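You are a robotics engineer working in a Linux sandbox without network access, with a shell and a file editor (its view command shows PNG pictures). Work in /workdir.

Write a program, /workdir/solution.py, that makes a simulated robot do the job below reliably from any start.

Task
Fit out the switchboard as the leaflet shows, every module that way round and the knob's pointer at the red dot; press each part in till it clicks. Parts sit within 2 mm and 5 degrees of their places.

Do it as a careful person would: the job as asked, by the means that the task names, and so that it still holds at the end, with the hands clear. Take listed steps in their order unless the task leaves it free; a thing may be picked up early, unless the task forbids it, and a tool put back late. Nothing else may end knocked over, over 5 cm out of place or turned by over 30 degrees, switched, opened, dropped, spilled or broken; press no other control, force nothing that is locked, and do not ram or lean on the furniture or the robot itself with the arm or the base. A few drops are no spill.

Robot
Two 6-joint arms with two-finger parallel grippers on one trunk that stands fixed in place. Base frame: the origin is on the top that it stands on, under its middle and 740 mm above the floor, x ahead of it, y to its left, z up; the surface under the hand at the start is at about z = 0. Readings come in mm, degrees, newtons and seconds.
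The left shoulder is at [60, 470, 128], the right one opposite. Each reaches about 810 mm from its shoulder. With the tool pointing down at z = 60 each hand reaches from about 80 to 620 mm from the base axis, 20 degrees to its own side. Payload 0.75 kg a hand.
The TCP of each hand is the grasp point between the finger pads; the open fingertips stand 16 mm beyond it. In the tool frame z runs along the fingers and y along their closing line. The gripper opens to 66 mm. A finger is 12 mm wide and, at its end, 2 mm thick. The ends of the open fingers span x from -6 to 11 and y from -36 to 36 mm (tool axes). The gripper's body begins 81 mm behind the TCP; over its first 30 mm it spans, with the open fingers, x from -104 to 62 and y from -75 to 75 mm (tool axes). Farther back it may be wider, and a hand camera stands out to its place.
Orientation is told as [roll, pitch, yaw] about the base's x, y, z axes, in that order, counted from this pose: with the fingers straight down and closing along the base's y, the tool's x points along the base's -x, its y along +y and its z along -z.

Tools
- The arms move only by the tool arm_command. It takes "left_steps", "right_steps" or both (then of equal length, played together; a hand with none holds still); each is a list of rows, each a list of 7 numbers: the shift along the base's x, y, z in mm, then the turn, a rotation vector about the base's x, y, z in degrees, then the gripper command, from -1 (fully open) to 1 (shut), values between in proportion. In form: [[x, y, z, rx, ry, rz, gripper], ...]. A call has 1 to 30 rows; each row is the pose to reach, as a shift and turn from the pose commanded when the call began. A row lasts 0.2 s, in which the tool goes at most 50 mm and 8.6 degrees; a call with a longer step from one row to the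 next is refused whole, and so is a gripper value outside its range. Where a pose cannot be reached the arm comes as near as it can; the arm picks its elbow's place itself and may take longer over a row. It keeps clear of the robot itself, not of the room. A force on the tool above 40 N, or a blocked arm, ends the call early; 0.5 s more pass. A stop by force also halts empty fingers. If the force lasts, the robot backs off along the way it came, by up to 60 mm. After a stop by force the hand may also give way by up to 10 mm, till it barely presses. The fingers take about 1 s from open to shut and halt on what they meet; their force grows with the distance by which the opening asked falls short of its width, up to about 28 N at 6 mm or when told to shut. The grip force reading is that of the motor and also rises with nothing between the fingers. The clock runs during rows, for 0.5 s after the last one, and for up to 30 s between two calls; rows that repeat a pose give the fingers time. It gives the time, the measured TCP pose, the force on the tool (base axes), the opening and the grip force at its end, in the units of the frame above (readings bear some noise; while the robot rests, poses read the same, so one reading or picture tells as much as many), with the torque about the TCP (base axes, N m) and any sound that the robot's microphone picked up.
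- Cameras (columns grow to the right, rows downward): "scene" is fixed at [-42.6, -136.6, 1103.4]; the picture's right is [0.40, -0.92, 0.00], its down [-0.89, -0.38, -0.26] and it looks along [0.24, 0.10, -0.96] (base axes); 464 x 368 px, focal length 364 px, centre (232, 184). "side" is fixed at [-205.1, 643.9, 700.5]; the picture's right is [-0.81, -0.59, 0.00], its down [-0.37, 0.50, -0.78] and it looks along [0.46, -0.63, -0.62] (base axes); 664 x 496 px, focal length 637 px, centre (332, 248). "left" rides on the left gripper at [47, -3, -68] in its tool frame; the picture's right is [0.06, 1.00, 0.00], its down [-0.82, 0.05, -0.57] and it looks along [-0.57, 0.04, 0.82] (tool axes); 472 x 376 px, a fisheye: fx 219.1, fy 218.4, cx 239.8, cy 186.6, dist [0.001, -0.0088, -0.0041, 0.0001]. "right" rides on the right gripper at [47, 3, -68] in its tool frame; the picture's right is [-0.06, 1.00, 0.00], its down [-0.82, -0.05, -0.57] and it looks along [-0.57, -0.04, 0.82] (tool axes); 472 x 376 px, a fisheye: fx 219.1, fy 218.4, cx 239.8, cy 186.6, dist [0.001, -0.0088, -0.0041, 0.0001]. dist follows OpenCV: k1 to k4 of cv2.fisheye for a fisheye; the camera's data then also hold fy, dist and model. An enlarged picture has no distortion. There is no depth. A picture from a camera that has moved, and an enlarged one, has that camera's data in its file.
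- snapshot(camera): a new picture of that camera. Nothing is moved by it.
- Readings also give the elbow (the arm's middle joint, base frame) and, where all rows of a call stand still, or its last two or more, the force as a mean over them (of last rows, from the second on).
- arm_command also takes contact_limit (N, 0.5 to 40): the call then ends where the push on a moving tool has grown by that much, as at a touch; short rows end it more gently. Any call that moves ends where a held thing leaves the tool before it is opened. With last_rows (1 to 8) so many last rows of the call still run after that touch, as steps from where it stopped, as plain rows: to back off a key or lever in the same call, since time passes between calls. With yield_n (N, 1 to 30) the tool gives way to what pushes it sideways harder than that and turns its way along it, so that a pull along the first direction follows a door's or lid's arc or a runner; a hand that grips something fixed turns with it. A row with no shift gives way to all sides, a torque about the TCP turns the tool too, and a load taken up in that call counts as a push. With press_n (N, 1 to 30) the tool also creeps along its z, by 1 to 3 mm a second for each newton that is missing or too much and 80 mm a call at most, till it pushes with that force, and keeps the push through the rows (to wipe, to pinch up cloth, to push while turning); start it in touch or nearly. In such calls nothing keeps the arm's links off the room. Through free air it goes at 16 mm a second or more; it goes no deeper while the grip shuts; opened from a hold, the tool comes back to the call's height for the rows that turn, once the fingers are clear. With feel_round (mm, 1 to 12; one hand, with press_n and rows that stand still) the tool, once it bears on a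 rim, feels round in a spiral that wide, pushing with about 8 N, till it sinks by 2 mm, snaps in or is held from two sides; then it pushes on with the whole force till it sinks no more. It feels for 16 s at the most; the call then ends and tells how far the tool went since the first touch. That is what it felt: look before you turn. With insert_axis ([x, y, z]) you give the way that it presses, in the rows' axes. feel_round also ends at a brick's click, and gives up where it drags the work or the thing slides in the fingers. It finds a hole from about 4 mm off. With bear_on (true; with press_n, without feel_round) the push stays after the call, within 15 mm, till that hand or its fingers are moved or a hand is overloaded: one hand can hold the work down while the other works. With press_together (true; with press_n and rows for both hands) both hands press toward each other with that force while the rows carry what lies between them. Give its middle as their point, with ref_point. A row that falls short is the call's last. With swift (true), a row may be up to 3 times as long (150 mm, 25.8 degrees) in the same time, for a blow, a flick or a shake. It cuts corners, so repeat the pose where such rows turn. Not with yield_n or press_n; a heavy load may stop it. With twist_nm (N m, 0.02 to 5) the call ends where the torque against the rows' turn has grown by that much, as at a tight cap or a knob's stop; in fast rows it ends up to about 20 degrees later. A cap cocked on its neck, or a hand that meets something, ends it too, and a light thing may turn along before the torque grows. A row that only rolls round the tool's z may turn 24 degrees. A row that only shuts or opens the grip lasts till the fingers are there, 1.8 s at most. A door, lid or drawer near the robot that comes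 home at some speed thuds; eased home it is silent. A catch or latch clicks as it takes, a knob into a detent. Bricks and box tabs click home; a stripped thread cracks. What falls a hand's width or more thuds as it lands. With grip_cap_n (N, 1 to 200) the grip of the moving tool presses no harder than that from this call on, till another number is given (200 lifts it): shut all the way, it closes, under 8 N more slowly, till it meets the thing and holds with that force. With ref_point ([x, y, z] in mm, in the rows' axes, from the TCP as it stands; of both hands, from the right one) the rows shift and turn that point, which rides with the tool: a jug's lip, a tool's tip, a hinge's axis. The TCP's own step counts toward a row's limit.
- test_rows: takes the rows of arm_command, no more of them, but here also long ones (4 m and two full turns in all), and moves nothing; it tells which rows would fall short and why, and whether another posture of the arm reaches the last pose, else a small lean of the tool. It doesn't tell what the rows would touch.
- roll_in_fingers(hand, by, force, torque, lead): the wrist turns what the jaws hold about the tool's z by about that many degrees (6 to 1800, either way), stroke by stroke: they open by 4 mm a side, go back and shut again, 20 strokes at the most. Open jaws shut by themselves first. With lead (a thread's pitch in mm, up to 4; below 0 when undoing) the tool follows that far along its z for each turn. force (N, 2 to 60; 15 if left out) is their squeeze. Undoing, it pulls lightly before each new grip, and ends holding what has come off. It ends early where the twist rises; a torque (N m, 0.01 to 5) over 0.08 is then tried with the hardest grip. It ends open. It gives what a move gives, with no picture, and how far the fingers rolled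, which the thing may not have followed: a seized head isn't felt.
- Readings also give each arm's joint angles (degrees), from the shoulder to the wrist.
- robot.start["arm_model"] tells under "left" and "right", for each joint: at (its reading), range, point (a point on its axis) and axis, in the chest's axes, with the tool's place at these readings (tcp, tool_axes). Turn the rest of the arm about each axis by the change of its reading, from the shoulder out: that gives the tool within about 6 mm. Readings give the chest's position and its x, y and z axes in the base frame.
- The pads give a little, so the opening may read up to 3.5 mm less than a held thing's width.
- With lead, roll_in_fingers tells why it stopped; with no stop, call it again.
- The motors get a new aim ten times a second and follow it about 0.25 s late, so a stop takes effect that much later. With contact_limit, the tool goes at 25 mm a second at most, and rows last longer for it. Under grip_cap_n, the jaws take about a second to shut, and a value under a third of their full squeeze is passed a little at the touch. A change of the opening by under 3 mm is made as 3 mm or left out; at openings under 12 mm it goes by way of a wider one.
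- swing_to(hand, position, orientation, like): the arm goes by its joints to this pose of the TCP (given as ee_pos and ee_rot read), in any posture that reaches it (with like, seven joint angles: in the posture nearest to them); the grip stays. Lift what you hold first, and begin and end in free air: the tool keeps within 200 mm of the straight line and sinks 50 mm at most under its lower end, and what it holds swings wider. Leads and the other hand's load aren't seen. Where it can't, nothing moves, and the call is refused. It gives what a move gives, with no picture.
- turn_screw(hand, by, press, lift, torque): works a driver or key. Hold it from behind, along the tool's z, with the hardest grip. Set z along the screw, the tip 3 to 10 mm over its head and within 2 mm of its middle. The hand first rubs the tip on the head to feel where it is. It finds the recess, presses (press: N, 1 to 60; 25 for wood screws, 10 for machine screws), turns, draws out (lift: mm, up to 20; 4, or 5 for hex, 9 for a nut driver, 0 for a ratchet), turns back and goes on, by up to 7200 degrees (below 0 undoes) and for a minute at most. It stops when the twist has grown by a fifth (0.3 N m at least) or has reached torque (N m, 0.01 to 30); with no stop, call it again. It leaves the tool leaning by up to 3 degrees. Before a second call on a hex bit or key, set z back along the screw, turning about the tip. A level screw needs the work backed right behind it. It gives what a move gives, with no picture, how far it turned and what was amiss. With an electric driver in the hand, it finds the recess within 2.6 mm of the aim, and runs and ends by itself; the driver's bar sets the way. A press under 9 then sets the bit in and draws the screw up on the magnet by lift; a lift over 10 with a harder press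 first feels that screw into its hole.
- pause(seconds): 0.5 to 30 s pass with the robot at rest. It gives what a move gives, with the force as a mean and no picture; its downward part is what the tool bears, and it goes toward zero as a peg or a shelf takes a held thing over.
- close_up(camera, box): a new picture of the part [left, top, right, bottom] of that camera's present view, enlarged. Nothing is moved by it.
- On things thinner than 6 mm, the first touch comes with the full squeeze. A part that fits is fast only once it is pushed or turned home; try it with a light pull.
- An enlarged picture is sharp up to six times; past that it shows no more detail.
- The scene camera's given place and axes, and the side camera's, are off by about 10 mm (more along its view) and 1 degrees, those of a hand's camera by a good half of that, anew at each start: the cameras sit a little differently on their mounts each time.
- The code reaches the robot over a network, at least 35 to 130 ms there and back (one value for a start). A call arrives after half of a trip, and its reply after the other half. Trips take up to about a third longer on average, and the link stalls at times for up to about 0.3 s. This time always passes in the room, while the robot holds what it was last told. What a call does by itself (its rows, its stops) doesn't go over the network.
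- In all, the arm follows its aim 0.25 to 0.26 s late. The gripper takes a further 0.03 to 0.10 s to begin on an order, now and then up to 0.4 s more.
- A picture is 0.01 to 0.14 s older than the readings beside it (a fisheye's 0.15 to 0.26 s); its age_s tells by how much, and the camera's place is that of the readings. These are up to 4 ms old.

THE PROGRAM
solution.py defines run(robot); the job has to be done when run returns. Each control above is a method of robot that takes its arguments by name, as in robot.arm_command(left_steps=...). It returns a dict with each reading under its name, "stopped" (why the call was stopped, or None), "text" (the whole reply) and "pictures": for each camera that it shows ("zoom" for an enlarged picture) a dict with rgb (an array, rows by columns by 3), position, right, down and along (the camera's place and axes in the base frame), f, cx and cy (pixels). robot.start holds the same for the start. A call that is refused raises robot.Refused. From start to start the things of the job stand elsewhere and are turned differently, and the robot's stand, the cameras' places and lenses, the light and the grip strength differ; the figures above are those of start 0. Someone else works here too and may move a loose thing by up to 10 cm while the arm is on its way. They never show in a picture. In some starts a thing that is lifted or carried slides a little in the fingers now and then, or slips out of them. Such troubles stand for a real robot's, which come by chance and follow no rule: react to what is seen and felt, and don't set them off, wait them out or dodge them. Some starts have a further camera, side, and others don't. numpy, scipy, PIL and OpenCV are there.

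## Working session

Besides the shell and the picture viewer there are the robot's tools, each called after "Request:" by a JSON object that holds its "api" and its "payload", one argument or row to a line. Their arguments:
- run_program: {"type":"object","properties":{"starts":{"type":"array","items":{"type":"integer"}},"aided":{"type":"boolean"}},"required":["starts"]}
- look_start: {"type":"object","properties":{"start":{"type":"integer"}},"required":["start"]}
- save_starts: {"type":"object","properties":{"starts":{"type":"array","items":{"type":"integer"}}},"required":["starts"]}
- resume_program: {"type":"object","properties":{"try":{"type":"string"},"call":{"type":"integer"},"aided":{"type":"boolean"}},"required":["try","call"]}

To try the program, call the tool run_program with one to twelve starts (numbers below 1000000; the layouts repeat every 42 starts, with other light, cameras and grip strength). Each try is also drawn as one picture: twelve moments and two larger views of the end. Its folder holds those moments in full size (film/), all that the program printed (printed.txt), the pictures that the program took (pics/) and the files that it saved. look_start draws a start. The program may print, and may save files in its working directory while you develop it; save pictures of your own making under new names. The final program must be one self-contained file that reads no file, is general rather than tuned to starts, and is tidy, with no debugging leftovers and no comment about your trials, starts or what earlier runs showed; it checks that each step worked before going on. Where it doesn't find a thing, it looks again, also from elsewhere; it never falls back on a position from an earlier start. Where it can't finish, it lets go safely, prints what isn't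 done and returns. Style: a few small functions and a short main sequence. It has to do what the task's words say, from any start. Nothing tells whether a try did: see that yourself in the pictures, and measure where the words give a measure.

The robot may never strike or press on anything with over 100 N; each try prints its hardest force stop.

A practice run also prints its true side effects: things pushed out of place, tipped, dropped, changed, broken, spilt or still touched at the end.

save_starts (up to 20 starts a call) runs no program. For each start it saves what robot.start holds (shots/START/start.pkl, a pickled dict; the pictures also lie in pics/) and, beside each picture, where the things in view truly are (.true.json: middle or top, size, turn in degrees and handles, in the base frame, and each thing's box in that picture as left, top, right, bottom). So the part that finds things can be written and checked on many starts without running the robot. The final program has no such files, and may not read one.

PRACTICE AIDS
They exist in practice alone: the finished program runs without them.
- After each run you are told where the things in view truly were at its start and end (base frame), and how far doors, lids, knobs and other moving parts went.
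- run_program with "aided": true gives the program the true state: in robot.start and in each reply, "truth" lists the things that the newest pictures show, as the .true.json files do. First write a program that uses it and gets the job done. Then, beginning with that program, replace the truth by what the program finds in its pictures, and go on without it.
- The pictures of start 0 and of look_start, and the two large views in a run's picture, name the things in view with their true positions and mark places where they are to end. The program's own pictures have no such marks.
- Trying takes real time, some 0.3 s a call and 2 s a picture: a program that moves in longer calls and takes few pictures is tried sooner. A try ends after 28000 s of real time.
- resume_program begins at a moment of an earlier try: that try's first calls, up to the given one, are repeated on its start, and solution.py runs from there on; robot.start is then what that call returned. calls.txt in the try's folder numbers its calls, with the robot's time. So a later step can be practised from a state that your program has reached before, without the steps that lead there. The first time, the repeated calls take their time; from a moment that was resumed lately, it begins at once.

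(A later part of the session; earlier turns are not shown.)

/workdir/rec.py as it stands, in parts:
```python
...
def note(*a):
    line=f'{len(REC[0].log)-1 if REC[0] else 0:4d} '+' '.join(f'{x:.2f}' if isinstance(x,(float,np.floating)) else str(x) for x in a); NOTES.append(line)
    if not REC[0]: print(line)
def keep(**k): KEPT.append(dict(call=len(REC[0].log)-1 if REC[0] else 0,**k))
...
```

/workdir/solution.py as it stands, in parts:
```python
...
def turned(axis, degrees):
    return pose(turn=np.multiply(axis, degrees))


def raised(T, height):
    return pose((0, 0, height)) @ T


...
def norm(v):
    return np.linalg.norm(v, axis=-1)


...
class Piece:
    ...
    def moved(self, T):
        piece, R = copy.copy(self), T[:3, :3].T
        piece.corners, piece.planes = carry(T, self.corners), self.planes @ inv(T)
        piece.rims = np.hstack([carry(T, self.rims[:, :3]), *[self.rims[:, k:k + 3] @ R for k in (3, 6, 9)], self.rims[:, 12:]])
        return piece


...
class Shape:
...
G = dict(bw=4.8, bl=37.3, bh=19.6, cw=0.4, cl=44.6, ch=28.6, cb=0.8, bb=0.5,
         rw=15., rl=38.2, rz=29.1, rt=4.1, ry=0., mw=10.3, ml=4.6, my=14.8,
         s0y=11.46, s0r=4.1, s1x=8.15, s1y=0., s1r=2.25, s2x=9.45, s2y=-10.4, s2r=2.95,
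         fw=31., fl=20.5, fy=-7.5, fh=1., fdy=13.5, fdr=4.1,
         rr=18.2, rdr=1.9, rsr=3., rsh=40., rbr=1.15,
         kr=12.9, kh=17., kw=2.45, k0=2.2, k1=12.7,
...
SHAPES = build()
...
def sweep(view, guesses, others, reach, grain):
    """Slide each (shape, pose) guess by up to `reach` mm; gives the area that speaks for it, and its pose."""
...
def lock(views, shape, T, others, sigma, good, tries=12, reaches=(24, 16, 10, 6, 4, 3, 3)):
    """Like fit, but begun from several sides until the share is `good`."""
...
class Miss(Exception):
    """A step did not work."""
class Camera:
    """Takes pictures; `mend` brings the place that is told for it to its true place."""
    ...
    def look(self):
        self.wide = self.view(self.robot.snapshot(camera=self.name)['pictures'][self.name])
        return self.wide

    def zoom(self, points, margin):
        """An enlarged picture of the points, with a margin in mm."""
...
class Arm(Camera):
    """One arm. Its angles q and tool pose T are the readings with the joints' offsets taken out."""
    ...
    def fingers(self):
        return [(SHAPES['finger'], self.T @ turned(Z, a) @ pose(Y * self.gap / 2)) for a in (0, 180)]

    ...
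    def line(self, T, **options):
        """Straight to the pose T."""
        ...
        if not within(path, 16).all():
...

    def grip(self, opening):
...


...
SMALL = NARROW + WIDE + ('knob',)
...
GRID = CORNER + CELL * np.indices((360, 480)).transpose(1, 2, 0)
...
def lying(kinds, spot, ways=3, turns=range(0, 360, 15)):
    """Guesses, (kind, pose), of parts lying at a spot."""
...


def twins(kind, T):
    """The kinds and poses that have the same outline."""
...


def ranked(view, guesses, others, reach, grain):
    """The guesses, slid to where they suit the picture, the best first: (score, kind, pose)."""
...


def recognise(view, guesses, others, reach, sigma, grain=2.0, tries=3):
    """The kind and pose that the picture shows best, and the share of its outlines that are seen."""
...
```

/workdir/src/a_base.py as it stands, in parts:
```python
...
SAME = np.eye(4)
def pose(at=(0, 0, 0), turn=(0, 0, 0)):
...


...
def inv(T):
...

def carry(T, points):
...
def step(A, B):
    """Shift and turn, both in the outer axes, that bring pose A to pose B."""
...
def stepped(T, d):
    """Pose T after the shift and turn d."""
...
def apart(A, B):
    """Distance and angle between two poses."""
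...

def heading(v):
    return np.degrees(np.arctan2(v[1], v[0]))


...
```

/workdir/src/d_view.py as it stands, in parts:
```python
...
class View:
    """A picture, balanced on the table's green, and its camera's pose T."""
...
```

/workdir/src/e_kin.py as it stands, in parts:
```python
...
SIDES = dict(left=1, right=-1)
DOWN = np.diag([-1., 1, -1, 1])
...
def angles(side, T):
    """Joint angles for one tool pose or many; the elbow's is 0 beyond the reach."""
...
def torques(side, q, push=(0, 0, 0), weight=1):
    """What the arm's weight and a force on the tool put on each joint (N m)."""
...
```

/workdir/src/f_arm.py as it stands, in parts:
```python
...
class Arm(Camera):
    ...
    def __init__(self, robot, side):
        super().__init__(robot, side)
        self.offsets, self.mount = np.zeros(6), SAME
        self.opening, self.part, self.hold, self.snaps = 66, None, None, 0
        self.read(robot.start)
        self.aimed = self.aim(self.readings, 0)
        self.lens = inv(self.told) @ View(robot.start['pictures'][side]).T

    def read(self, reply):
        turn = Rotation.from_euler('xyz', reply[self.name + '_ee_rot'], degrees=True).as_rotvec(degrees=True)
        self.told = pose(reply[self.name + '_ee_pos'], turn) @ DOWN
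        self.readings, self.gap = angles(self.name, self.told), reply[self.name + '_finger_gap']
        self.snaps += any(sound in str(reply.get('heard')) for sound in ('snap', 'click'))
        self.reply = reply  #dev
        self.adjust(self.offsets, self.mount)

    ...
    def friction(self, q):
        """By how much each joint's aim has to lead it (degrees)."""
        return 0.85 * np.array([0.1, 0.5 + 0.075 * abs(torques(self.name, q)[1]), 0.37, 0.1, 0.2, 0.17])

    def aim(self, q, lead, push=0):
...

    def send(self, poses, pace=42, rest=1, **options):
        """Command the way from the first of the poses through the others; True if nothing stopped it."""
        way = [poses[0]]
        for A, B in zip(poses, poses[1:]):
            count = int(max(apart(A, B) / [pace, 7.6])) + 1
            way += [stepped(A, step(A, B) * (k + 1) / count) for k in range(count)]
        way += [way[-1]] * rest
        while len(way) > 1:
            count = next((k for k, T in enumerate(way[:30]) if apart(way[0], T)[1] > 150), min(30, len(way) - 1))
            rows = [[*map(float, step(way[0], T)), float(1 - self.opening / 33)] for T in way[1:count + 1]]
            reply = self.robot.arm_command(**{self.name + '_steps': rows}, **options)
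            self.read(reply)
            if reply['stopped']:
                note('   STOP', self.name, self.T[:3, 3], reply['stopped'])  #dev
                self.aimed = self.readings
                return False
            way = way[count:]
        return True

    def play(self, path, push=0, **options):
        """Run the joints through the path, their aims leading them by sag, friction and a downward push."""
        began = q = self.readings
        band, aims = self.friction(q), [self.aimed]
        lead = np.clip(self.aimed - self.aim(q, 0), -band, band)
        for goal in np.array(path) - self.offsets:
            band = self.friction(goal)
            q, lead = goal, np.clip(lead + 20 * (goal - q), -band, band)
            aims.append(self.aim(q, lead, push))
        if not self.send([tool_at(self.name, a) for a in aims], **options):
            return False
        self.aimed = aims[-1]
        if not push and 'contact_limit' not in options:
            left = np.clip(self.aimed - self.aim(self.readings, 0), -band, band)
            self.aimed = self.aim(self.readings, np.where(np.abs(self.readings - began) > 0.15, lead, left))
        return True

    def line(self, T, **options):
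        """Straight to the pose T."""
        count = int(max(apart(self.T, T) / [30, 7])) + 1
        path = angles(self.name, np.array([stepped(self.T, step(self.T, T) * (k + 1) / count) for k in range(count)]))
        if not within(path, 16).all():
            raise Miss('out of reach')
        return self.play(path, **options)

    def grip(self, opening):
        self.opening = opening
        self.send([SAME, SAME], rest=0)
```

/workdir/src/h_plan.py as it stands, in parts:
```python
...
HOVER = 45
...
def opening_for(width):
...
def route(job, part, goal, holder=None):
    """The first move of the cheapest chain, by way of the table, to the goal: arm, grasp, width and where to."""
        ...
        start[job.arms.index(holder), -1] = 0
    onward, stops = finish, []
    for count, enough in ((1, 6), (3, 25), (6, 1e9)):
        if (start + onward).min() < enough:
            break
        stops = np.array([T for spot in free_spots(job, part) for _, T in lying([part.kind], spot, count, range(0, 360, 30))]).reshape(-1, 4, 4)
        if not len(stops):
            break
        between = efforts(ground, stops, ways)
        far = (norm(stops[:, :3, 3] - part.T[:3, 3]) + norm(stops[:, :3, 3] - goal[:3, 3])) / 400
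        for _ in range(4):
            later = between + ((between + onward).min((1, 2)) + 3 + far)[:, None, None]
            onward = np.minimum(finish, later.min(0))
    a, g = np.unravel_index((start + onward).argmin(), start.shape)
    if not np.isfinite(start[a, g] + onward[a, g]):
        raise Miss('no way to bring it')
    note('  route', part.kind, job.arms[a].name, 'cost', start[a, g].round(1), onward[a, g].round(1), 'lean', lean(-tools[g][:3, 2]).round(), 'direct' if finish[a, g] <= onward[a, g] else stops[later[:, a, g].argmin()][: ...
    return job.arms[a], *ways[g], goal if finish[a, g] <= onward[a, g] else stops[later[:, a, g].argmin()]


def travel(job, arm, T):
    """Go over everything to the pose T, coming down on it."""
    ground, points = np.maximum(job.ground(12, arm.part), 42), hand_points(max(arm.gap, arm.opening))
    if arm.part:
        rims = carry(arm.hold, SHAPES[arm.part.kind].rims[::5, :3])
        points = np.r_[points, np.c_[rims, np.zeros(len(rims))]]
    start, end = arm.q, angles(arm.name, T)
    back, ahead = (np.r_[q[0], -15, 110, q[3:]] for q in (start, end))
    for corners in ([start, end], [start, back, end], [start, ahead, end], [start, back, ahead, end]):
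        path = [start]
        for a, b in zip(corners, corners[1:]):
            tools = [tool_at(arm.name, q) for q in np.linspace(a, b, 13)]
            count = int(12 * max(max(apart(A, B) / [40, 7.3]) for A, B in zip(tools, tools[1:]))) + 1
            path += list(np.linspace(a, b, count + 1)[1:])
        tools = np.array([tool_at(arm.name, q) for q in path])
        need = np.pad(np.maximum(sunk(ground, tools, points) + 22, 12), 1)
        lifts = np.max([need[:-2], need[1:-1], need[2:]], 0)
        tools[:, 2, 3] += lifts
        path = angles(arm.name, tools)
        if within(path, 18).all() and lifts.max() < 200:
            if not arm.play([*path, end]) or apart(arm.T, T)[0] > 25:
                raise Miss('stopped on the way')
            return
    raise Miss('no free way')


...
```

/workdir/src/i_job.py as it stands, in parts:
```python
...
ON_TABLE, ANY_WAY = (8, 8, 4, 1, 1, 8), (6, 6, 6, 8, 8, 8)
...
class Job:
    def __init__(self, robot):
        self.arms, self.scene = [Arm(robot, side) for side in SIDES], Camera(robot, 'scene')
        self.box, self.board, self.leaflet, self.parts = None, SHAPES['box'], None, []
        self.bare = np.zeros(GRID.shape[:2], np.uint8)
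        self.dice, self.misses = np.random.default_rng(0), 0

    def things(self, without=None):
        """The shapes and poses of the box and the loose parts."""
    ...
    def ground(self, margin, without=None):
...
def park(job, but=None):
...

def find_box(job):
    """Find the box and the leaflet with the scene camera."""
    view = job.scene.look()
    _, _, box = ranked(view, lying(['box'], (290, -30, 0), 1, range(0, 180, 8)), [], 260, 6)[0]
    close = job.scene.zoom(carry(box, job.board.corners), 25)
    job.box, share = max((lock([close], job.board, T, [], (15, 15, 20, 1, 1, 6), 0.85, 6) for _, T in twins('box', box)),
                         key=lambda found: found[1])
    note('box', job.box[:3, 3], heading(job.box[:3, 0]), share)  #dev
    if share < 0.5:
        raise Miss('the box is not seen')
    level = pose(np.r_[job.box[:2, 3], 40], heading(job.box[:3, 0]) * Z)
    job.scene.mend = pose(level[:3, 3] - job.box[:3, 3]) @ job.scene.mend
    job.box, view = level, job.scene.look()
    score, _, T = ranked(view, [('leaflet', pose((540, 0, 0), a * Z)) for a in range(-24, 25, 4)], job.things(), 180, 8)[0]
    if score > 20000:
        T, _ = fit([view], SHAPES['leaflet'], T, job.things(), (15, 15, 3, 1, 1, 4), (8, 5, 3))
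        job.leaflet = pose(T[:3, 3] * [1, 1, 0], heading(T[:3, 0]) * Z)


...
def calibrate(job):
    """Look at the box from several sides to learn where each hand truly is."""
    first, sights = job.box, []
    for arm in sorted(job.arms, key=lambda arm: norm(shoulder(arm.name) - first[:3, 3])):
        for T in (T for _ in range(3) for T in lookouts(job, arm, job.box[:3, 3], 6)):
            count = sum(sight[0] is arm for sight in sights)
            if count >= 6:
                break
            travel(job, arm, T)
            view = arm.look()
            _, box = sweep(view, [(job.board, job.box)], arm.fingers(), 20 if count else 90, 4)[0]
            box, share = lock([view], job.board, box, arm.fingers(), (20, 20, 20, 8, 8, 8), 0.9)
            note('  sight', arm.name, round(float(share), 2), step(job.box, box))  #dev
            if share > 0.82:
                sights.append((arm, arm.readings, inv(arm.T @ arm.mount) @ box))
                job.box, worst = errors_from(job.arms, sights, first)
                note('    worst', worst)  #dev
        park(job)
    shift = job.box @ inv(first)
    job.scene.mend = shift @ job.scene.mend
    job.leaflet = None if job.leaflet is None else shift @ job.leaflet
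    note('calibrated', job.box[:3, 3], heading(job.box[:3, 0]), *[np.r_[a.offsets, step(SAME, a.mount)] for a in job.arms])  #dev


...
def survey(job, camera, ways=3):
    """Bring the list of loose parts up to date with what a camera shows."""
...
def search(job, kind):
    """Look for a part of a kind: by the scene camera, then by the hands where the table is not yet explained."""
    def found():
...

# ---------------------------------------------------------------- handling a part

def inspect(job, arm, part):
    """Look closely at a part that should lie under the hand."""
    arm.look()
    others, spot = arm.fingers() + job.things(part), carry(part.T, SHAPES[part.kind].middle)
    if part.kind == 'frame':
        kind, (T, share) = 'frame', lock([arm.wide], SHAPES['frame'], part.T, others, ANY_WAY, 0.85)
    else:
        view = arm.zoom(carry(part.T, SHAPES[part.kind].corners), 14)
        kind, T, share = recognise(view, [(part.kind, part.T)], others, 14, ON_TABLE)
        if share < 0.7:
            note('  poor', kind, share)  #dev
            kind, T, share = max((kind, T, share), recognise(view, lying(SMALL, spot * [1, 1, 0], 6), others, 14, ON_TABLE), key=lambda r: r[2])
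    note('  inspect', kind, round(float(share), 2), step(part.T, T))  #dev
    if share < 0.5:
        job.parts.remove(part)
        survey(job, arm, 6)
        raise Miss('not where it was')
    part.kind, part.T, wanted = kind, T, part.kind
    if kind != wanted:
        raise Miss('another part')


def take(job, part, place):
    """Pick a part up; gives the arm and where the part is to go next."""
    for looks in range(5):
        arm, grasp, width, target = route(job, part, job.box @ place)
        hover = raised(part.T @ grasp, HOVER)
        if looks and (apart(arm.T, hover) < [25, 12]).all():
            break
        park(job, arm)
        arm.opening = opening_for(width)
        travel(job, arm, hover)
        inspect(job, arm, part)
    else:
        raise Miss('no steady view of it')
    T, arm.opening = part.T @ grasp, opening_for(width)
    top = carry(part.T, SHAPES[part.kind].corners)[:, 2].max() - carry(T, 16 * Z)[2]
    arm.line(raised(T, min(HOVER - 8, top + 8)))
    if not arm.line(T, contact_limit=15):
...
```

```bash
cd /workdir && python3 - <<'EOF'
import re
p='src/f_arm.py'; s=open(p).read()
s=s.replace('''        self.offsets, self.mount = np.zeros(6), SAME
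        self.opening, self.part, self.hold, self.snaps = 66, None, None, 0
        self.read(robot.start)
        self.aimed = self.aim(self.readings, 0)
        self.lens = inv(self.told) @ View(robot.start['pictures'][side]).T
''','''        self.offsets, self.mount, self.bias = np.zeros(6), SAME, np.zeros(3)
        self.opening, self.part, self.hold, self.width, self.snaps = 66, None, None, 0, 0
        self.read(robot.start)
        camera = View(robot.start['pictures'][side]).T
        self.bias = camera[:3, 3] - carry(self.told, (47, -2.8 * SIDES[side], -68.5))
        self.read(robot.start)
        self.lens, self.aimed = inv(self.told) @ camera, self.aim(self.readings, 0)
''')
s=s.replace("self.told = pose(reply[self.name + '_ee_pos'], turn) @ DOWN","self.told, self.load = pose(reply[self.name + '_ee_pos'] + self.bias, turn) @ DOWN, reply[self.name + '_force'][2]")
s=s.replace("return 0.85 * np.array([0.1, 0.5 + 0.075 * abs(torques(self.name, q)[1]), 0.37, 0.1, 0.2, 0.17])","return np.array([0.14, 0.48 + 0.072 * abs(torques(self.name, q)[1]), 0.38, 0.13, 0.19, 0.2])")
s=s.replace('''    def send(self, poses, pace=42, rest=1, **options):
        """Command the way from the first of the poses through the others; True if nothing stopped it."""
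        way = [poses[0]]
        for A, B in zip(poses, poses[1:]):
            count = int(max(apart(A, B) / [pace, 7.6])) + 1
            way += [stepped(A, step(A, B) * (k + 1) / count) for k in range(count)]
        way += [way[-1]] * rest
''','''    def send(self, poses, **options):
        """Command the way from the first of the poses through the others; True if nothing stopped it."""
        way = [poses[0]]
        for A, B in zip(poses, poses[1:]):
            way += between(A, B, 45, 8)
''')
s=s.replace('''        for goal in np.array(path) - self.offsets:
''','''        path = np.array([self.q, *path]) - self.offsets
        for goal in [*path[1:-1], *[path[-1] + (path[-2] - path[-1]) * rest for rest in (0.5, 0.2, 0.05, 0)]]:
''')
s=s.replace("            q, lead = goal, np.clip(lead + 20 * (goal - q), -band, band)","            q, lead = goal, np.clip(lead + 25 * (goal - q), -band, band)")
s=s.replace('''    def play(self, path, push=0, **options):
        """Run the joints through the path, their aims leading them by sag, friction and a downward push."""''','''    def play(self, path, push=0, **options):
        """Run the joints through the path, easing off; their aims lead them by sag, friction and a downward push."""''')
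s=s.replace("        if not push and 'contact_limit' not in options:","        if not push:")
s=s.replace('''        count = int(max(apart(self.T, T) / [30, 7])) + 1
        path = angles(self.name, np.array([stepped(self.T, step(self.T, T) * (k + 1) / count) for k in range(count)]))
''','''        path = angles(self.name, np.array(between(self.T, T, 30, 7)))
''')
s=s.replace("self.send([SAME, SAME], rest=0)","self.send([SAME, SAME])")
open(p,'w').write(s)
p='src/a_base.py'; s=open(p).read()
s=s.replace('''def heading(v):''','''def between(A, B, shift, turn):
    """The poses that lead from A to B in steps no longer than these."""
    count = int(max(apart(A, B) / [shift, turn])) + 1
    return [stepped(A, step(A, B) * (k + 1) / count) for k in range(count)]


def heading(v):''')
open(p,'w').write(s)
EOF
python3 - <<'EOF'
import pickle
L=pickle.load(open('/workdir/runs/012_start8/rec.pkl','rb'))['log']
for i in (236,237,448,449): print(i,L[i][2]['left_force' if i<300 else 'right_force'],L[i][2]['left_ee_pos' if i<300 else 'right_ee_pos'])
import json
print([ (t['name'],t['centre'],t.get('size'),t.get('tilt')) for t in L[514][2]['truth']][:4]); print(L[514][2]['truth'][0])
EOF
```

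```text
236 [2.5, -4.3, 15.5] [266.1, 38.7, 70.3]
237 [0.1, -1.2, 14.5] [266.2, 38.8, 67.7]
448 [0.7, 4.2, 20.0] [260.2, 17.3, 68.1]
449 [-0.6, 0.2, 17.1] [260.3, 17.3, 66.3]
[('switch box', [232.0, 1.0, 20.0], [240.0, 198.0, 40.0], 0), ('light switch module', [264.0, -11.0, 35.0], [22.0, 45.0, 29.0], 1), ('light switch module', [264.0, 34.0, 36.0], [22.0, 45.0, 29.0], 3), ('light switch module', [264.0, 79.0, 35.0], [22.0, 45.0, 29.0], 0)]
{'name': 'switch box', 'centre': [232.0, 1.0, 20.0], 'size': [240.0, 198.0, 40.0], 'yaw': -90.0, 'tilt': 0, 'foot_top_z': [0.0, 40.0]}
```

```bash
cd /workdir && python3 - <<'EOF'
p='src/i_job.py'; s=open(p).read()
i=s.index('# ---------------------------------------------------------------- handling a part')
open(p,'w').write(s[:i])
open('src/j_handle.py','w').write('''# ---------------------------------------------------------------- handling a part

def inspect(job, arm, part):
    """Look closely at a part that should lie under the hand."""
    arm.look()
    corners, others = carry(part.T, SHAPES[part.kind].corners), arm.fingers() + job.things(part)
    if part.kind == 'frame':
        kind, (T, share) = 'frame', lock([arm.wide], SHAPES['frame'], part.T, others, ANY_WAY, 0.85)
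    else:
        view = arm.zoom(corners, 14)
        kind, T, share = recognise(view, [(part.kind, part.T)], others, 14, ON_TABLE if corners[:, 2].min() < 15 else ANY_WAY)
        if share < 0.55:
            note('  poor', kind, share)  #dev
            anyhow = recognise(view, lying(SMALL, corners.mean(0) * [1, 1, 0], 6), others, 14, ON_TABLE)
            kind, T, share = max((kind, T, share), anyhow, key=lambda found: found[2])
    note('  inspect', kind, round(float(share), 2), step(part.T, T))  #dev
    keep(what='inspect', kind=kind, T=T, share=share, cam=arm.wide.T, tool=arm.T, gap=arm.gap, side=arm.name)  #dev
    if share < 0.5:
        job.parts.remove(part)
        raise Miss('it is not where it was')
    part.kind, part.T, wanted = kind, T, part.kind
    if kind != wanted:
        raise Miss('it is another part')


def take(job, part, place):
    """Pick a part up; gives the arm and, if it can't go straight to its place, where to stand it."""
    for looks in range(5):
        arm, grasp, width, stop = route(job, part, job.box @ place)
        hover = raised(part.T @ grasp, HOVER)
        if looks and (apart(arm.T, hover) < [25, 12]).all():
            break
        park(job, arm)
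        arm.opening = opening_for(width)
        travel(job, arm, hover)
        inspect(job, arm, part)
    else:
        raise Miss('no steady view of it')
    T, arm.opening = part.T @ grasp, opening_for(width)
    top = carry(part.T, SHAPES[part.kind].corners)[:, 2].max() - carry(T, 16 * Z)[2]
    arm.line(raised(T, min(HOVER - 8, top + 10)))
    arm.line(raised(T, min(HOVER - 14, top + 4)))
    if not arm.line(T, contact_limit=18):
        raise Miss('the hand met something on the way down')
    note('  down', step(T, arm.T))  #dev
    for _ in range(2):
        if apart(arm.T, T)[0] > 1.6:
            arm.line(T)
            note('  down', step(T, arm.T))  #dev
    arm.grip(0)
    note('  gap', arm.gap, width)  #dev
    if abs(arm.gap + 1 - width) > 3.5:
        arm.grip(opening_for(width))
        raise Miss('it is not gripped well')
    arm.part, arm.hold, arm.width = part, inv(arm.T) @ part.T, arm.gap
    job.parts.remove(part)
    job.bare |= np.uint8(norm(GRID - part.T[:2, 3]) < 45 * (part.kind != 'frame'))
    arm.line(raised(arm.T, HOVER))
    return arm, stop


def check_hold(job, arm):
    """See how the part sits in the fingers."""
    shape = SHAPES[arm.part.kind]
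    if arm.gap < arm.width - 8:
        raise Miss('it has slipped out')
    view, T, others = arm.look(), arm.T @ arm.hold, arm.fingers() + job.things()
    if arm.part.kind != 'frame':
        view = arm.zoom(carry(T, shape.corners), 6)
    T, share = lock([view], shape, T, others, (3, 3, 3, 5, 5, 5), 0.75, 5, (14, 8, 5, 3, 3))
    if share < 0.6:
        note('  poor hold', share)  #dev
        T, share = max((T, share), lock([view], shape, T, others, (10, 10, 10, 25, 25, 25), 0.75, 25), key=lambda found: found[1])
    note('  hold', round(float(share), 2), step(arm.hold, inv(arm.T) @ T))  #dev
    keep(what='hold', kind=arm.part.kind, T=T, share=share, cam=arm.wide.T, tool=arm.T, gap=arm.gap, side=arm.name)  #dev
    if share < 0.4:
        raise Miss('it is not seen in the hand')
    arm.hold, arm.part.T = inv(arm.T) @ T, T


def check_box(job, arm):
    """Find the box in the hand's newest picture."""
    others = arm.fingers() + [(SHAPES[p.kind], p.T) for p in job.parts + [arm.part] if p]
    box, share = lock([arm.wide], job.board, job.box, others, (3, 3, 3, 1, 1, 1), 0.8, 5, (8, 5, 3, 3))
    note('  box', round(float(share), 2), step(job.box, box))  #dev
    keep(what='box', T=box, share=share, cam=arm.wide.T, tool=arm.T, gap=arm.gap, side=arm.name)  #dev
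    if share < 0.55:
        raise Miss('the box is not where it was')
    job.box = levelled(box)
    return box


def let_go(job, arm):
    arm.part.T = arm.T @ arm.hold
    job.parts.append(arm.part)
    job.last, arm.part = arm.part, None
    arm.grip(opening_for(arm.width + 1))


def put_down(job, arm, T):
    """Stand the part on the table."""
    travel(job, arm, raised(T @ inv(arm.hold), HOVER))
    check_hold(job, arm)
    tool = T @ inv(arm.hold)
    arm.line(raised(tool, HOVER - 8))
    if not arm.line(raised(tool, 4), contact_limit=20):
        job.bare[norm(GRID - T[:2, 3]) < 50] = 0
        raise Miss('the spot is taken')
    arm.line(raised(tool, -2))
    note('  put', step(tool, arm.T), arm.reply[arm.name + '_force'])  #dev
    let_go(job, arm)
    job.last.T = T
    arm.line(raised(arm.T, HOVER))


def line_up(job, arm, place, entry):
    """Bring the part by sight to just over its place; gives the pose of that place."""
    foot = SHAPES[arm.part.kind].corners * [1, 1, 0]
    for gap in (16, 10, 6, 4, 2.5, 12, 7, 4, 2.5, None):
        check_hold(job, arm)
        goal = check_box(job, arm) @ place
        off = carry(inv(goal) @ arm.part.T, foot) - foot
        note('  off', step(SAME, inv(goal) @ arm.part.T), norm(off[:, :2]).max().round(2))  #dev
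        if gap is None or off[:, 2].max() < entry + 8 and norm(off[:, :2]).max() < 0.9:
            return goal
        arm.line(raised(goal @ inv(arm.hold), entry + min(gap, off[:, 2].min() - entry - 1 if gap < 12 else gap)))


def insert(job, arm, place):
    """Lower the part into its place until it is guided there; gives the pose of that place."""
    entry = dict(knob=11.4, frame=9.5).get(arm.part.kind, G['bh'])
    travel(job, arm, raised(job.box @ place @ inv(arm.hold), HOVER))
    for _ in range(3):
        goal = line_up(job, arm, place, entry)
        tool = goal @ inv(arm.hold)
        arm.line(raised(tool, entry - 8))
        note('  in', step(SAME, inv(goal) @ arm.T @ arm.hold), arm.reply[arm.name + '_force'], arm.snaps)  #dev
        if arm.T[2, 3] - tool[2, 3] < entry - 3.5:
            arm.line(raised(tool, max(0, entry - 15)), push=2)
            note('  in', step(SAME, inv(goal) @ arm.T @ arm.hold), arm.reply[arm.name + '_force'], arm.snaps)  #dev
            return goal
        arm.line(raised(tool, entry + 22))
    raise Miss('it does not go in')


def press(arm, kind, spot, snaps):
    """Press on a part with the fingertips, harder and harder, until it snaps."""
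    opening, top = dict(regulator=(20, G['ch']), knob=(0, 17), frame=(51.5, 8)).get(kind, (0, G['ch'] + 1))
    slant = np.degrees(np.arcsin(np.clip((inv(spot) @ arm.T)[0, 2], -1, 1)))
    facing = min((spot @ turned(Y, -slant) @ turned(Z, a) @ DOWN for a in (0, 180)), key=lambda T: apart(T, arm.T)[1])
    tool = (arm.T if kind == 'knob' else facing).copy()
    tool[:3, 3] = carry(spot, top * Z) - 16 * tool[:3, 2]
    arm.line(raised(arm.T, max(1, tool[2, 3] + 26 - arm.T[2, 3])))
    arm.grip(opening)
    for height in (18, 12):
        arm.line(raised(tool, height))
    for push in range(4, 62, 4):
        free = arm.line(raised(tool, max(-1, arm.T[2, 3] - tool[2, 3] - 4)), push=push)
        note('  press', push, step(tool, arm.T)[:3], arm.reply[arm.name + '_force'], arm.snaps - snaps)  #dev
        if arm.snaps > snaps or arm.load > 34 or not free:
            break
    arm.line(raised(tool, 30))


def seated(job, arm, part, place):
    """Whether the hand's camera sees the part at its place."""
    arm.grip(66)
    view, shape = arm.look(), SHAPES[part.kind]
    part.T = job.box @ place
    box = check_box(job, arm)
    goal, others = box @ place, arm.fingers() + [(job.board, box)]
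    if part.kind != 'frame':
        view = arm.zoom(carry(goal, shape.corners), 8)
    part.T, share = lock([view], shape, goal, others, (2, 2, 5, 4, 4, 4), 0.75, 6, (14, 8, 5, 3, 3))
    note('  seated', round(float(share), 2), step(SAME, inv(goal) @ part.T))  #dev
    keep(what='seated', kind=part.kind, T=part.T, goal=goal, share=share, cam=arm.wide.T, tool=arm.T, gap=arm.gap, side=arm.name)  #dev
    return share > 0.4 and (apart(goal, part.T) < [3, 5]).all()


def press_home(job, arm, place):
    """Put the held part in and press on its middle, then on its ends, until it snaps and is seen seated."""
    part, snaps = arm.part, arm.snaps
    goal = insert(job, arm, place)
    let_go(job, arm)
    aside = dict(frame=70 * X, knob=0 * X, regulator=0 * X).get(part.kind, 12 * Y)
    for shift in (0, 1, -1):
        press(arm, part.kind, goal @ pose(shift * aside), snaps)
        if arm.snaps > snaps:
            break
    if not seated(job, arm, part, place):
        raise Miss('it is not seated')
    note('FITTED', part.kind, arm.snaps - snaps, arm.reply['time'])  #dev
    job.parts.remove(part)
    job.board = Shape(*job.board.pieces, *[p.moved(place) for p in SHAPES[part.kind].pieces])


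# ---------------------------------------------------------------- the job

def advance(job, kind, place):
    """Make one move toward having a part of the kind at its place; True once it is there."""
    arm = next((arm for arm in job.arms if arm.part), None)
    if arm:
        check_hold(job, arm)
        stop = route(job, arm.part, job.box @ place, arm)[3]
    else:
        if not any(p.kind == kind for p in job.parts):
            search(job, kind)
        parts = sorted((p for p in job.parts if p.kind == kind), key=lambda p: (p is not job.last, -p.T[1, 3]))
        arm, stop = take(job, parts[job.misses // 2 % len(parts)], place)
    if stop is None:
        press_home(job, arm, place)
    else:
        put_down(job, arm, stop)
    return stop is None


def recover(job):
    """After a miss: get clear, and look at everything anew."""
    for arm in job.arms:
        if arm.part and arm.gap < arm.width - 8:
            arm.part = None
            arm.grip(66)
        if arm.T[2, 3] < 120:
            arm.line(raised(arm.T, 40))
    park(job)
    refind_box(job)
    survey(job, job.scene, 6)


def fit_in(job, kind, place):
    """Bring a part of a kind to its place and press it home, trying again after a miss."""
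    job.misses, missed = 0, False
    for _ in range(20):
        try:
            if missed:
                recover(job)
            missed = False
            if advance(job, kind, place):
                return True
        except (Miss, job.robot.Refused) as miss:
            note('MISS', kind, miss)  #dev
            job.misses, missed = job.misses + 1, True
            if job.misses > 7:  #dev
                break  #dev
    return False


def run(robot):
    job = Job(robot)
    park(job)
    find_box(job)
    calibrate(job)
    survey(job, job.scene)
    for kind, places in STEPS:
        for place in sorted(places, key=lambda place: -(job.box @ place)[1, 3]):
            if not fit_in(job, kind, place):
                print('Not done:', kind)
                return
    park(job)
''')
s=open(p).read()
s=s.replace('''        self.arms, self.scene = [Arm(robot, side) for side in SIDES], Camera(robot, 'scene')
''','''        self.robot, self.arms, self.scene = robot, [Arm(robot, side) for side in SIDES], Camera(robot, 'scene')
''').replace("self.dice, self.misses = np.random.default_rng(0), 0","self.dice, self.misses, self.last = np.random.default_rng(0), 0, None")
s=s.replace('''def find_box(job):
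    """Find the box and the leaflet with the scene camera."""
    view = job.scene.look()
    _, _, box = ranked(view, lying(['box'], (290, -30, 0), 1, range(0, 180, 8)), [], 260, 6)[0]
    close = job.scene.zoom(carry(box, job.board.corners), 25)
    job.box, share = max((lock([close], job.board, T, [], (15, 15, 20, 1, 1, 6), 0.85, 6) for _, T in twins('box', box)),
                         key=lambda found: found[1])
    note('box', job.box[:3, 3], heading(job.box[:3, 0]), share)  #dev
    if share < 0.5:
        raise Miss('the box is not seen')
    level = pose(np.r_[job.box[:2, 3], 40], heading(job.box[:3, 0]) * Z)
    job.scene.mend = pose(level[:3, 3] - job.box[:3, 3]) @ job.scene.mend
    job.box, view = level, job.scene.look()
''','''def levelled(box):
    return pose(np.r_[box[:2, 3], 40], heading(box[:3, 0]) * Z)


def sight_box(job):
    """The box's pose as the scene camera shows it."""
    view = job.scene.look()
    guesses = [(job.board, T) for _, T in lying(['box'], (290, -30, 0), 1, range(0, 360, 8))]
    _, box = max(sweep(view, guesses, [], 260, 6), key=lambda found: found[0])
    close = job.scene.zoom(carry(box, job.board.corners), 25)
    box, share = max((lock([close], job.board, T, [], (15, 15, 20, 1, 1, 6), 0.85, 6) for _, T in twins('box', box)),
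                     key=lambda found: found[1])
    note('box', box[:3, 3], heading(box[:3, 0]), share)  #dev
    if share < 0.5:
        raise Miss('the box is not seen')
    return box


def refind_box(job):
    box = levelled(sight_box(job))
    if (apart(box, job.box) > [4, 2]).any():
        job.box = box


def find_box(job):
    """Find the box and the leaflet with the scene camera."""
    box = sight_box(job)
    job.box = levelled(box)
    job.scene.mend = pose(job.box[:3, 3] - box[:3, 3]) @ job.scene.mend
    view = job.scene.look()
''')
s=s.replace("    job.box, worst = errors_from","    job.box, worst = errors_from")
open(p,'w').write(s)
p='src/h_plan.py'; s=open(p).read()
s=s.replace("goal if finish[a, g] <= onward[a, g] else stops[later[:, a, g].argmin()]\n","None if finish[a, g] <= onward[a, g] else stops[later[:, a, g].argmin()]\n")
s=s.replace("between = efforts","stopping = efforts").replace("later = between + ((between + onward)","later = stopping + ((stopping + onward)")
s=s.replace("np.maximum(job.ground(12, arm.part), 42)","np.maximum(job.ground(12), 42)")
open(p,'w').write(s)
EOF
cat > exp5.py <<'EOF'

STEPS = [s for s in STEPS if s[0] in ('regulator', 'knob', 'frame')]
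EOF
cat src/*.py exp5.py rec.py > solution.py; python3 -c "import solution"
```

```text
(no output)
```

Request:
{"api": "run_program", "payload": {
  "starts": [8,2,3],
  "aided": true
}}

```text
start 8: the program ran to its end; ended at 495 s after 464 calls; force stops 0; side effects: none; picture: runs/014_start8/film.png
truly, at the start (base frame, mm): switch box middle [231.0, 0.0, 20.0], turned -90.0 degrees; light switch module middle [156.0, -164.0, 10.0], turned -176.0 degrees; light switch module middle [230.0, 170.0, 10.0], turned -119.0 degrees; light switch module middle [92.0, 242.0, 10.0], turned -133.0 degrees; bell push module middle [237.0, -297.0, 15.0], turned -87.0 degrees; light switch module middle [82.0, 162.0, 10.0], turned 174.0 degrees; light switch module middle [140.0, -259.0, 10.0], turned 160.0 degrees; fan regulator module middle [261.0, 323.0, 20.0], turned 177.0 degrees; fuse module middle [70.0, -126.0, 15.0], turned -5.0 degrees; power switch module middle [153.0, 317.0, 10.0], turned 140.0 degrees; socket module middle [262.0, -228.0, 15.0], turned 103.0 degrees; power switch module middle [-54.0, -207.0, 10.0], turned 45.0 degrees; socket module middle [88.0, 51.0, 15.0], turned -162.0 degrees; regulator knob middle [159.0, -348.0, 9.0], turned -135.0 degrees; cover frame middle [387.0, 259.0, 8.0], turned -101.0 degrees; cover frame middle [352.0, -298.0, 12.0], turned -88.0 degrees
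truly, at the end (base frame, mm): switch box middle [229.0, 3.0, 20.0], turned -90.0 degrees; light switch module middle [156.0, -164.0, 10.0], turned -176.0 degrees; light switch module middle [230.0, 170.0, 10.0], turned -119.0 degrees; light switch module middle [92.0, 242.0, 10.0], turned -133.0 degrees; bell push module middle [237.0, -297.0, 15.0], turned -87.0 degrees; light switch module middle [82.0, 162.0, 10.0], turned 174.0 degrees; light switch module middle [140.0, -259.0, 10.0], turned 160.0 degrees; fan regulator module middle [261.0, -65.0, 40.0], turned -90.0 degrees; fuse module middle [70.0, -126.0, 15.0], turned -5.0 degrees; power switch module middle [153.0, 317.0, 10.0], turned 140.0 degrees; socket module middle [262.0, -228.0, 15.0], turned 103.0 degrees; power switch module middle [-54.0, -207.0, 10.0], turned 45.0 degrees; socket module middle [88.0, 51.0, 15.0], turned -162.0 degrees; regulator knob middle [261.0, -65.0, 58.0], turned -85.0 degrees; cover frame middle [175.0, 3.0, 44.0], turned 90.0 degrees; cover frame middle [261.0, 3.0, 44.0], turned 90.0 degrees
real 580 cpu 37 fitted 4 misses 5

start 2: the program ran to its end; ended at 240 s after 183 calls; force stops 0; side effects: none; picture: runs/014_start2/film.png
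truly, at the start (base frame, mm): switch box middle [335.0, 14.0, 20.0], turned -91.0 degrees; light switch module middle [282.0, -194.0, 10.0], turned -77.0 degrees; light switch module middle [398.0, 191.0, 10.0], turned 95.0 degrees; light switch module middle [198.0, 383.0, 10.0], turned -131.0 degrees; bell push module middle [346.0, -284.0, 10.0], turned -86.0 degrees; light switch module middle [236.0, 202.0, 10.0], turned -137.0 degrees; light switch module middle [233.0, -280.0, 10.0], turned 66.0 degrees; fan regulator module middle [290.0, 304.0, 20.0], turned 174.0 degrees; fuse module middle [170.0, -10.0, 15.0], turned -110.0 degrees; power switch module middle [359.0, 415.0, 10.0], turned -128.0 degrees; socket module middle [362.0, -156.0, 15.0], turned 178.0 degrees; power switch module middle [100.0, -87.0, 10.0], turned -50.0 degrees; socket module middle [320.0, 237.0, 15.0], turned 12.0 degrees; regulator knob middle [173.0, -390.0, 9.0], turned 28.0 degrees; cover frame middle [442.0, 347.0, 12.0], turned -95.0 degrees; cover frame middle [440.0, -240.0, 12.0], turned -90.0 degrees
truly, at the end (base frame, mm): switch box middle [335.0, 14.0, 20.0], turned -91.0 degrees; light switch module middle [282.0, -194.0, 10.0], turned -77.0 degrees; light switch module middle [398.0, 191.0, 10.0], turned 95.0 degrees; light switch module middle [198.0, 383.0, 10.0], turned -131.0 degrees; bell push module middle [346.0, -284.0, 10.0], turned -86.0 degrees; light switch module middle [236.0, 202.0, 10.0], turned -137.0 degrees; light switch module middle [233.0, -280.0, 10.0], turned 66.0 degrees; fan regulator module middle [365.0, -54.0, 40.0], turned -91.0 degrees; fuse module middle [170.0, -10.0, 15.0], turned -110.0 degrees; power switch module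 middle [359.0, 415.0, 10.0], turned -128.0 degrees; socket module middle [362.0, -156.0, 15.0], turned 178.0 degrees; power switch module middle [100.0, -87.0, 10.0], turned -50.0 degrees; socket module middle [320.0, 237.0, 15.0], turned 12.0 degrees; regulator knob middle [365.0, -54.0, 58.0], turned -90.0 degrees; cover frame middle [442.0, 347.0, 12.0], turned -95.0 degrees; cover frame middle [440.0, -240.0, 12.0], turned -90.0 degrees
Not done: frame
real 233 cpu 28 fitted 2 misses 10

start 3: the program ran to its end; ended at 1000 s after 537 calls; force stops 0; side effects: none; picture: runs/014_start3/film.png
truly, at the start (base frame, mm): switch box middle [374.0, -63.0, 20.0], turned -4.0 degrees; light switch module middle [122.0, -161.0, 10.0], turned 85.0 degrees; light switch module middle [375.0, 95.0, 10.0], turned 64.0 degrees; light switch module middle [74.0, 234.0, 10.0], turned -122.0 degrees; bell push module middle [343.0, -331.0, 15.0], turned -91.0 degrees; light switch module middle [90.0, 13.0, 10.0], turned -72.0 degrees; light switch module middle [159.0, -227.0, 10.0], turned -119.0 degrees; fan regulator module middle [344.0, 197.0, 20.0], turned 32.0 degrees; fuse module middle [72.0, -272.0, 15.0], turned -10.0 degrees; power switch module middle [190.0, 213.0, 10.0], turned 160.0 degrees; socket module middle [305.0, -227.0, 15.0], turned -90.0 degrees; power switch module middle [191.0, -381.0, 10.0], turned -159.0 degrees; socket module middle [210.0, 125.0, 15.0], turned 107.0 degrees; regulator knob middle [321.0, -420.0, 9.0], turned 79.0 degrees; cover frame middle [492.0, 265.0, 9.0], turned -87.0 degrees; cover frame middle [440.0, -324.0, 12.0], turned -103.0 degrees
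truly, at the end (base frame, mm): switch box middle [374.0, -63.0, 20.0], turned -5.0 degrees; light switch module middle [122.0, -161.0, 10.0], turned 85.0 degrees; light switch module middle [375.0, 95.0, 10.0], turned 64.0 degrees; light switch module middle [74.0, 234.0, 10.0], turned -122.0 degrees; bell push module middle [343.0, -331.0, 15.0], turned -91.0 degrees; light switch module middle [90.0, 13.0, 10.0], turned -72.0 degrees; light switch module middle [159.0, -227.0, 10.0], turned -119.0 degrees; fan regulator module middle [443.0, -36.0, 40.0], turned -5.0 degrees; fuse module middle [72.0, -272.0, 15.0], turned -10.0 degrees; power switch module middle [190.0, 213.0, 10.0], turned 160.0 degrees; socket module middle [305.0, -227.0, 15.0], turned -90.0 degrees; power switch module middle [191.0, -381.0, 10.0], turned -159.0 degrees; socket module middle [210.0, 125.0, 15.0], turned 107.0 degrees; regulator knob middle [402.0, -67.0, 49.0], turned -103.0 degrees; cover frame middle [492.0, 265.0, 9.0], turned -87.0 degrees; cover frame middle [440.0, -324.0, 12.0], turned -103.0 degrees
Not done: knob
real 958 cpu 154 fitted 1 misses 8
```

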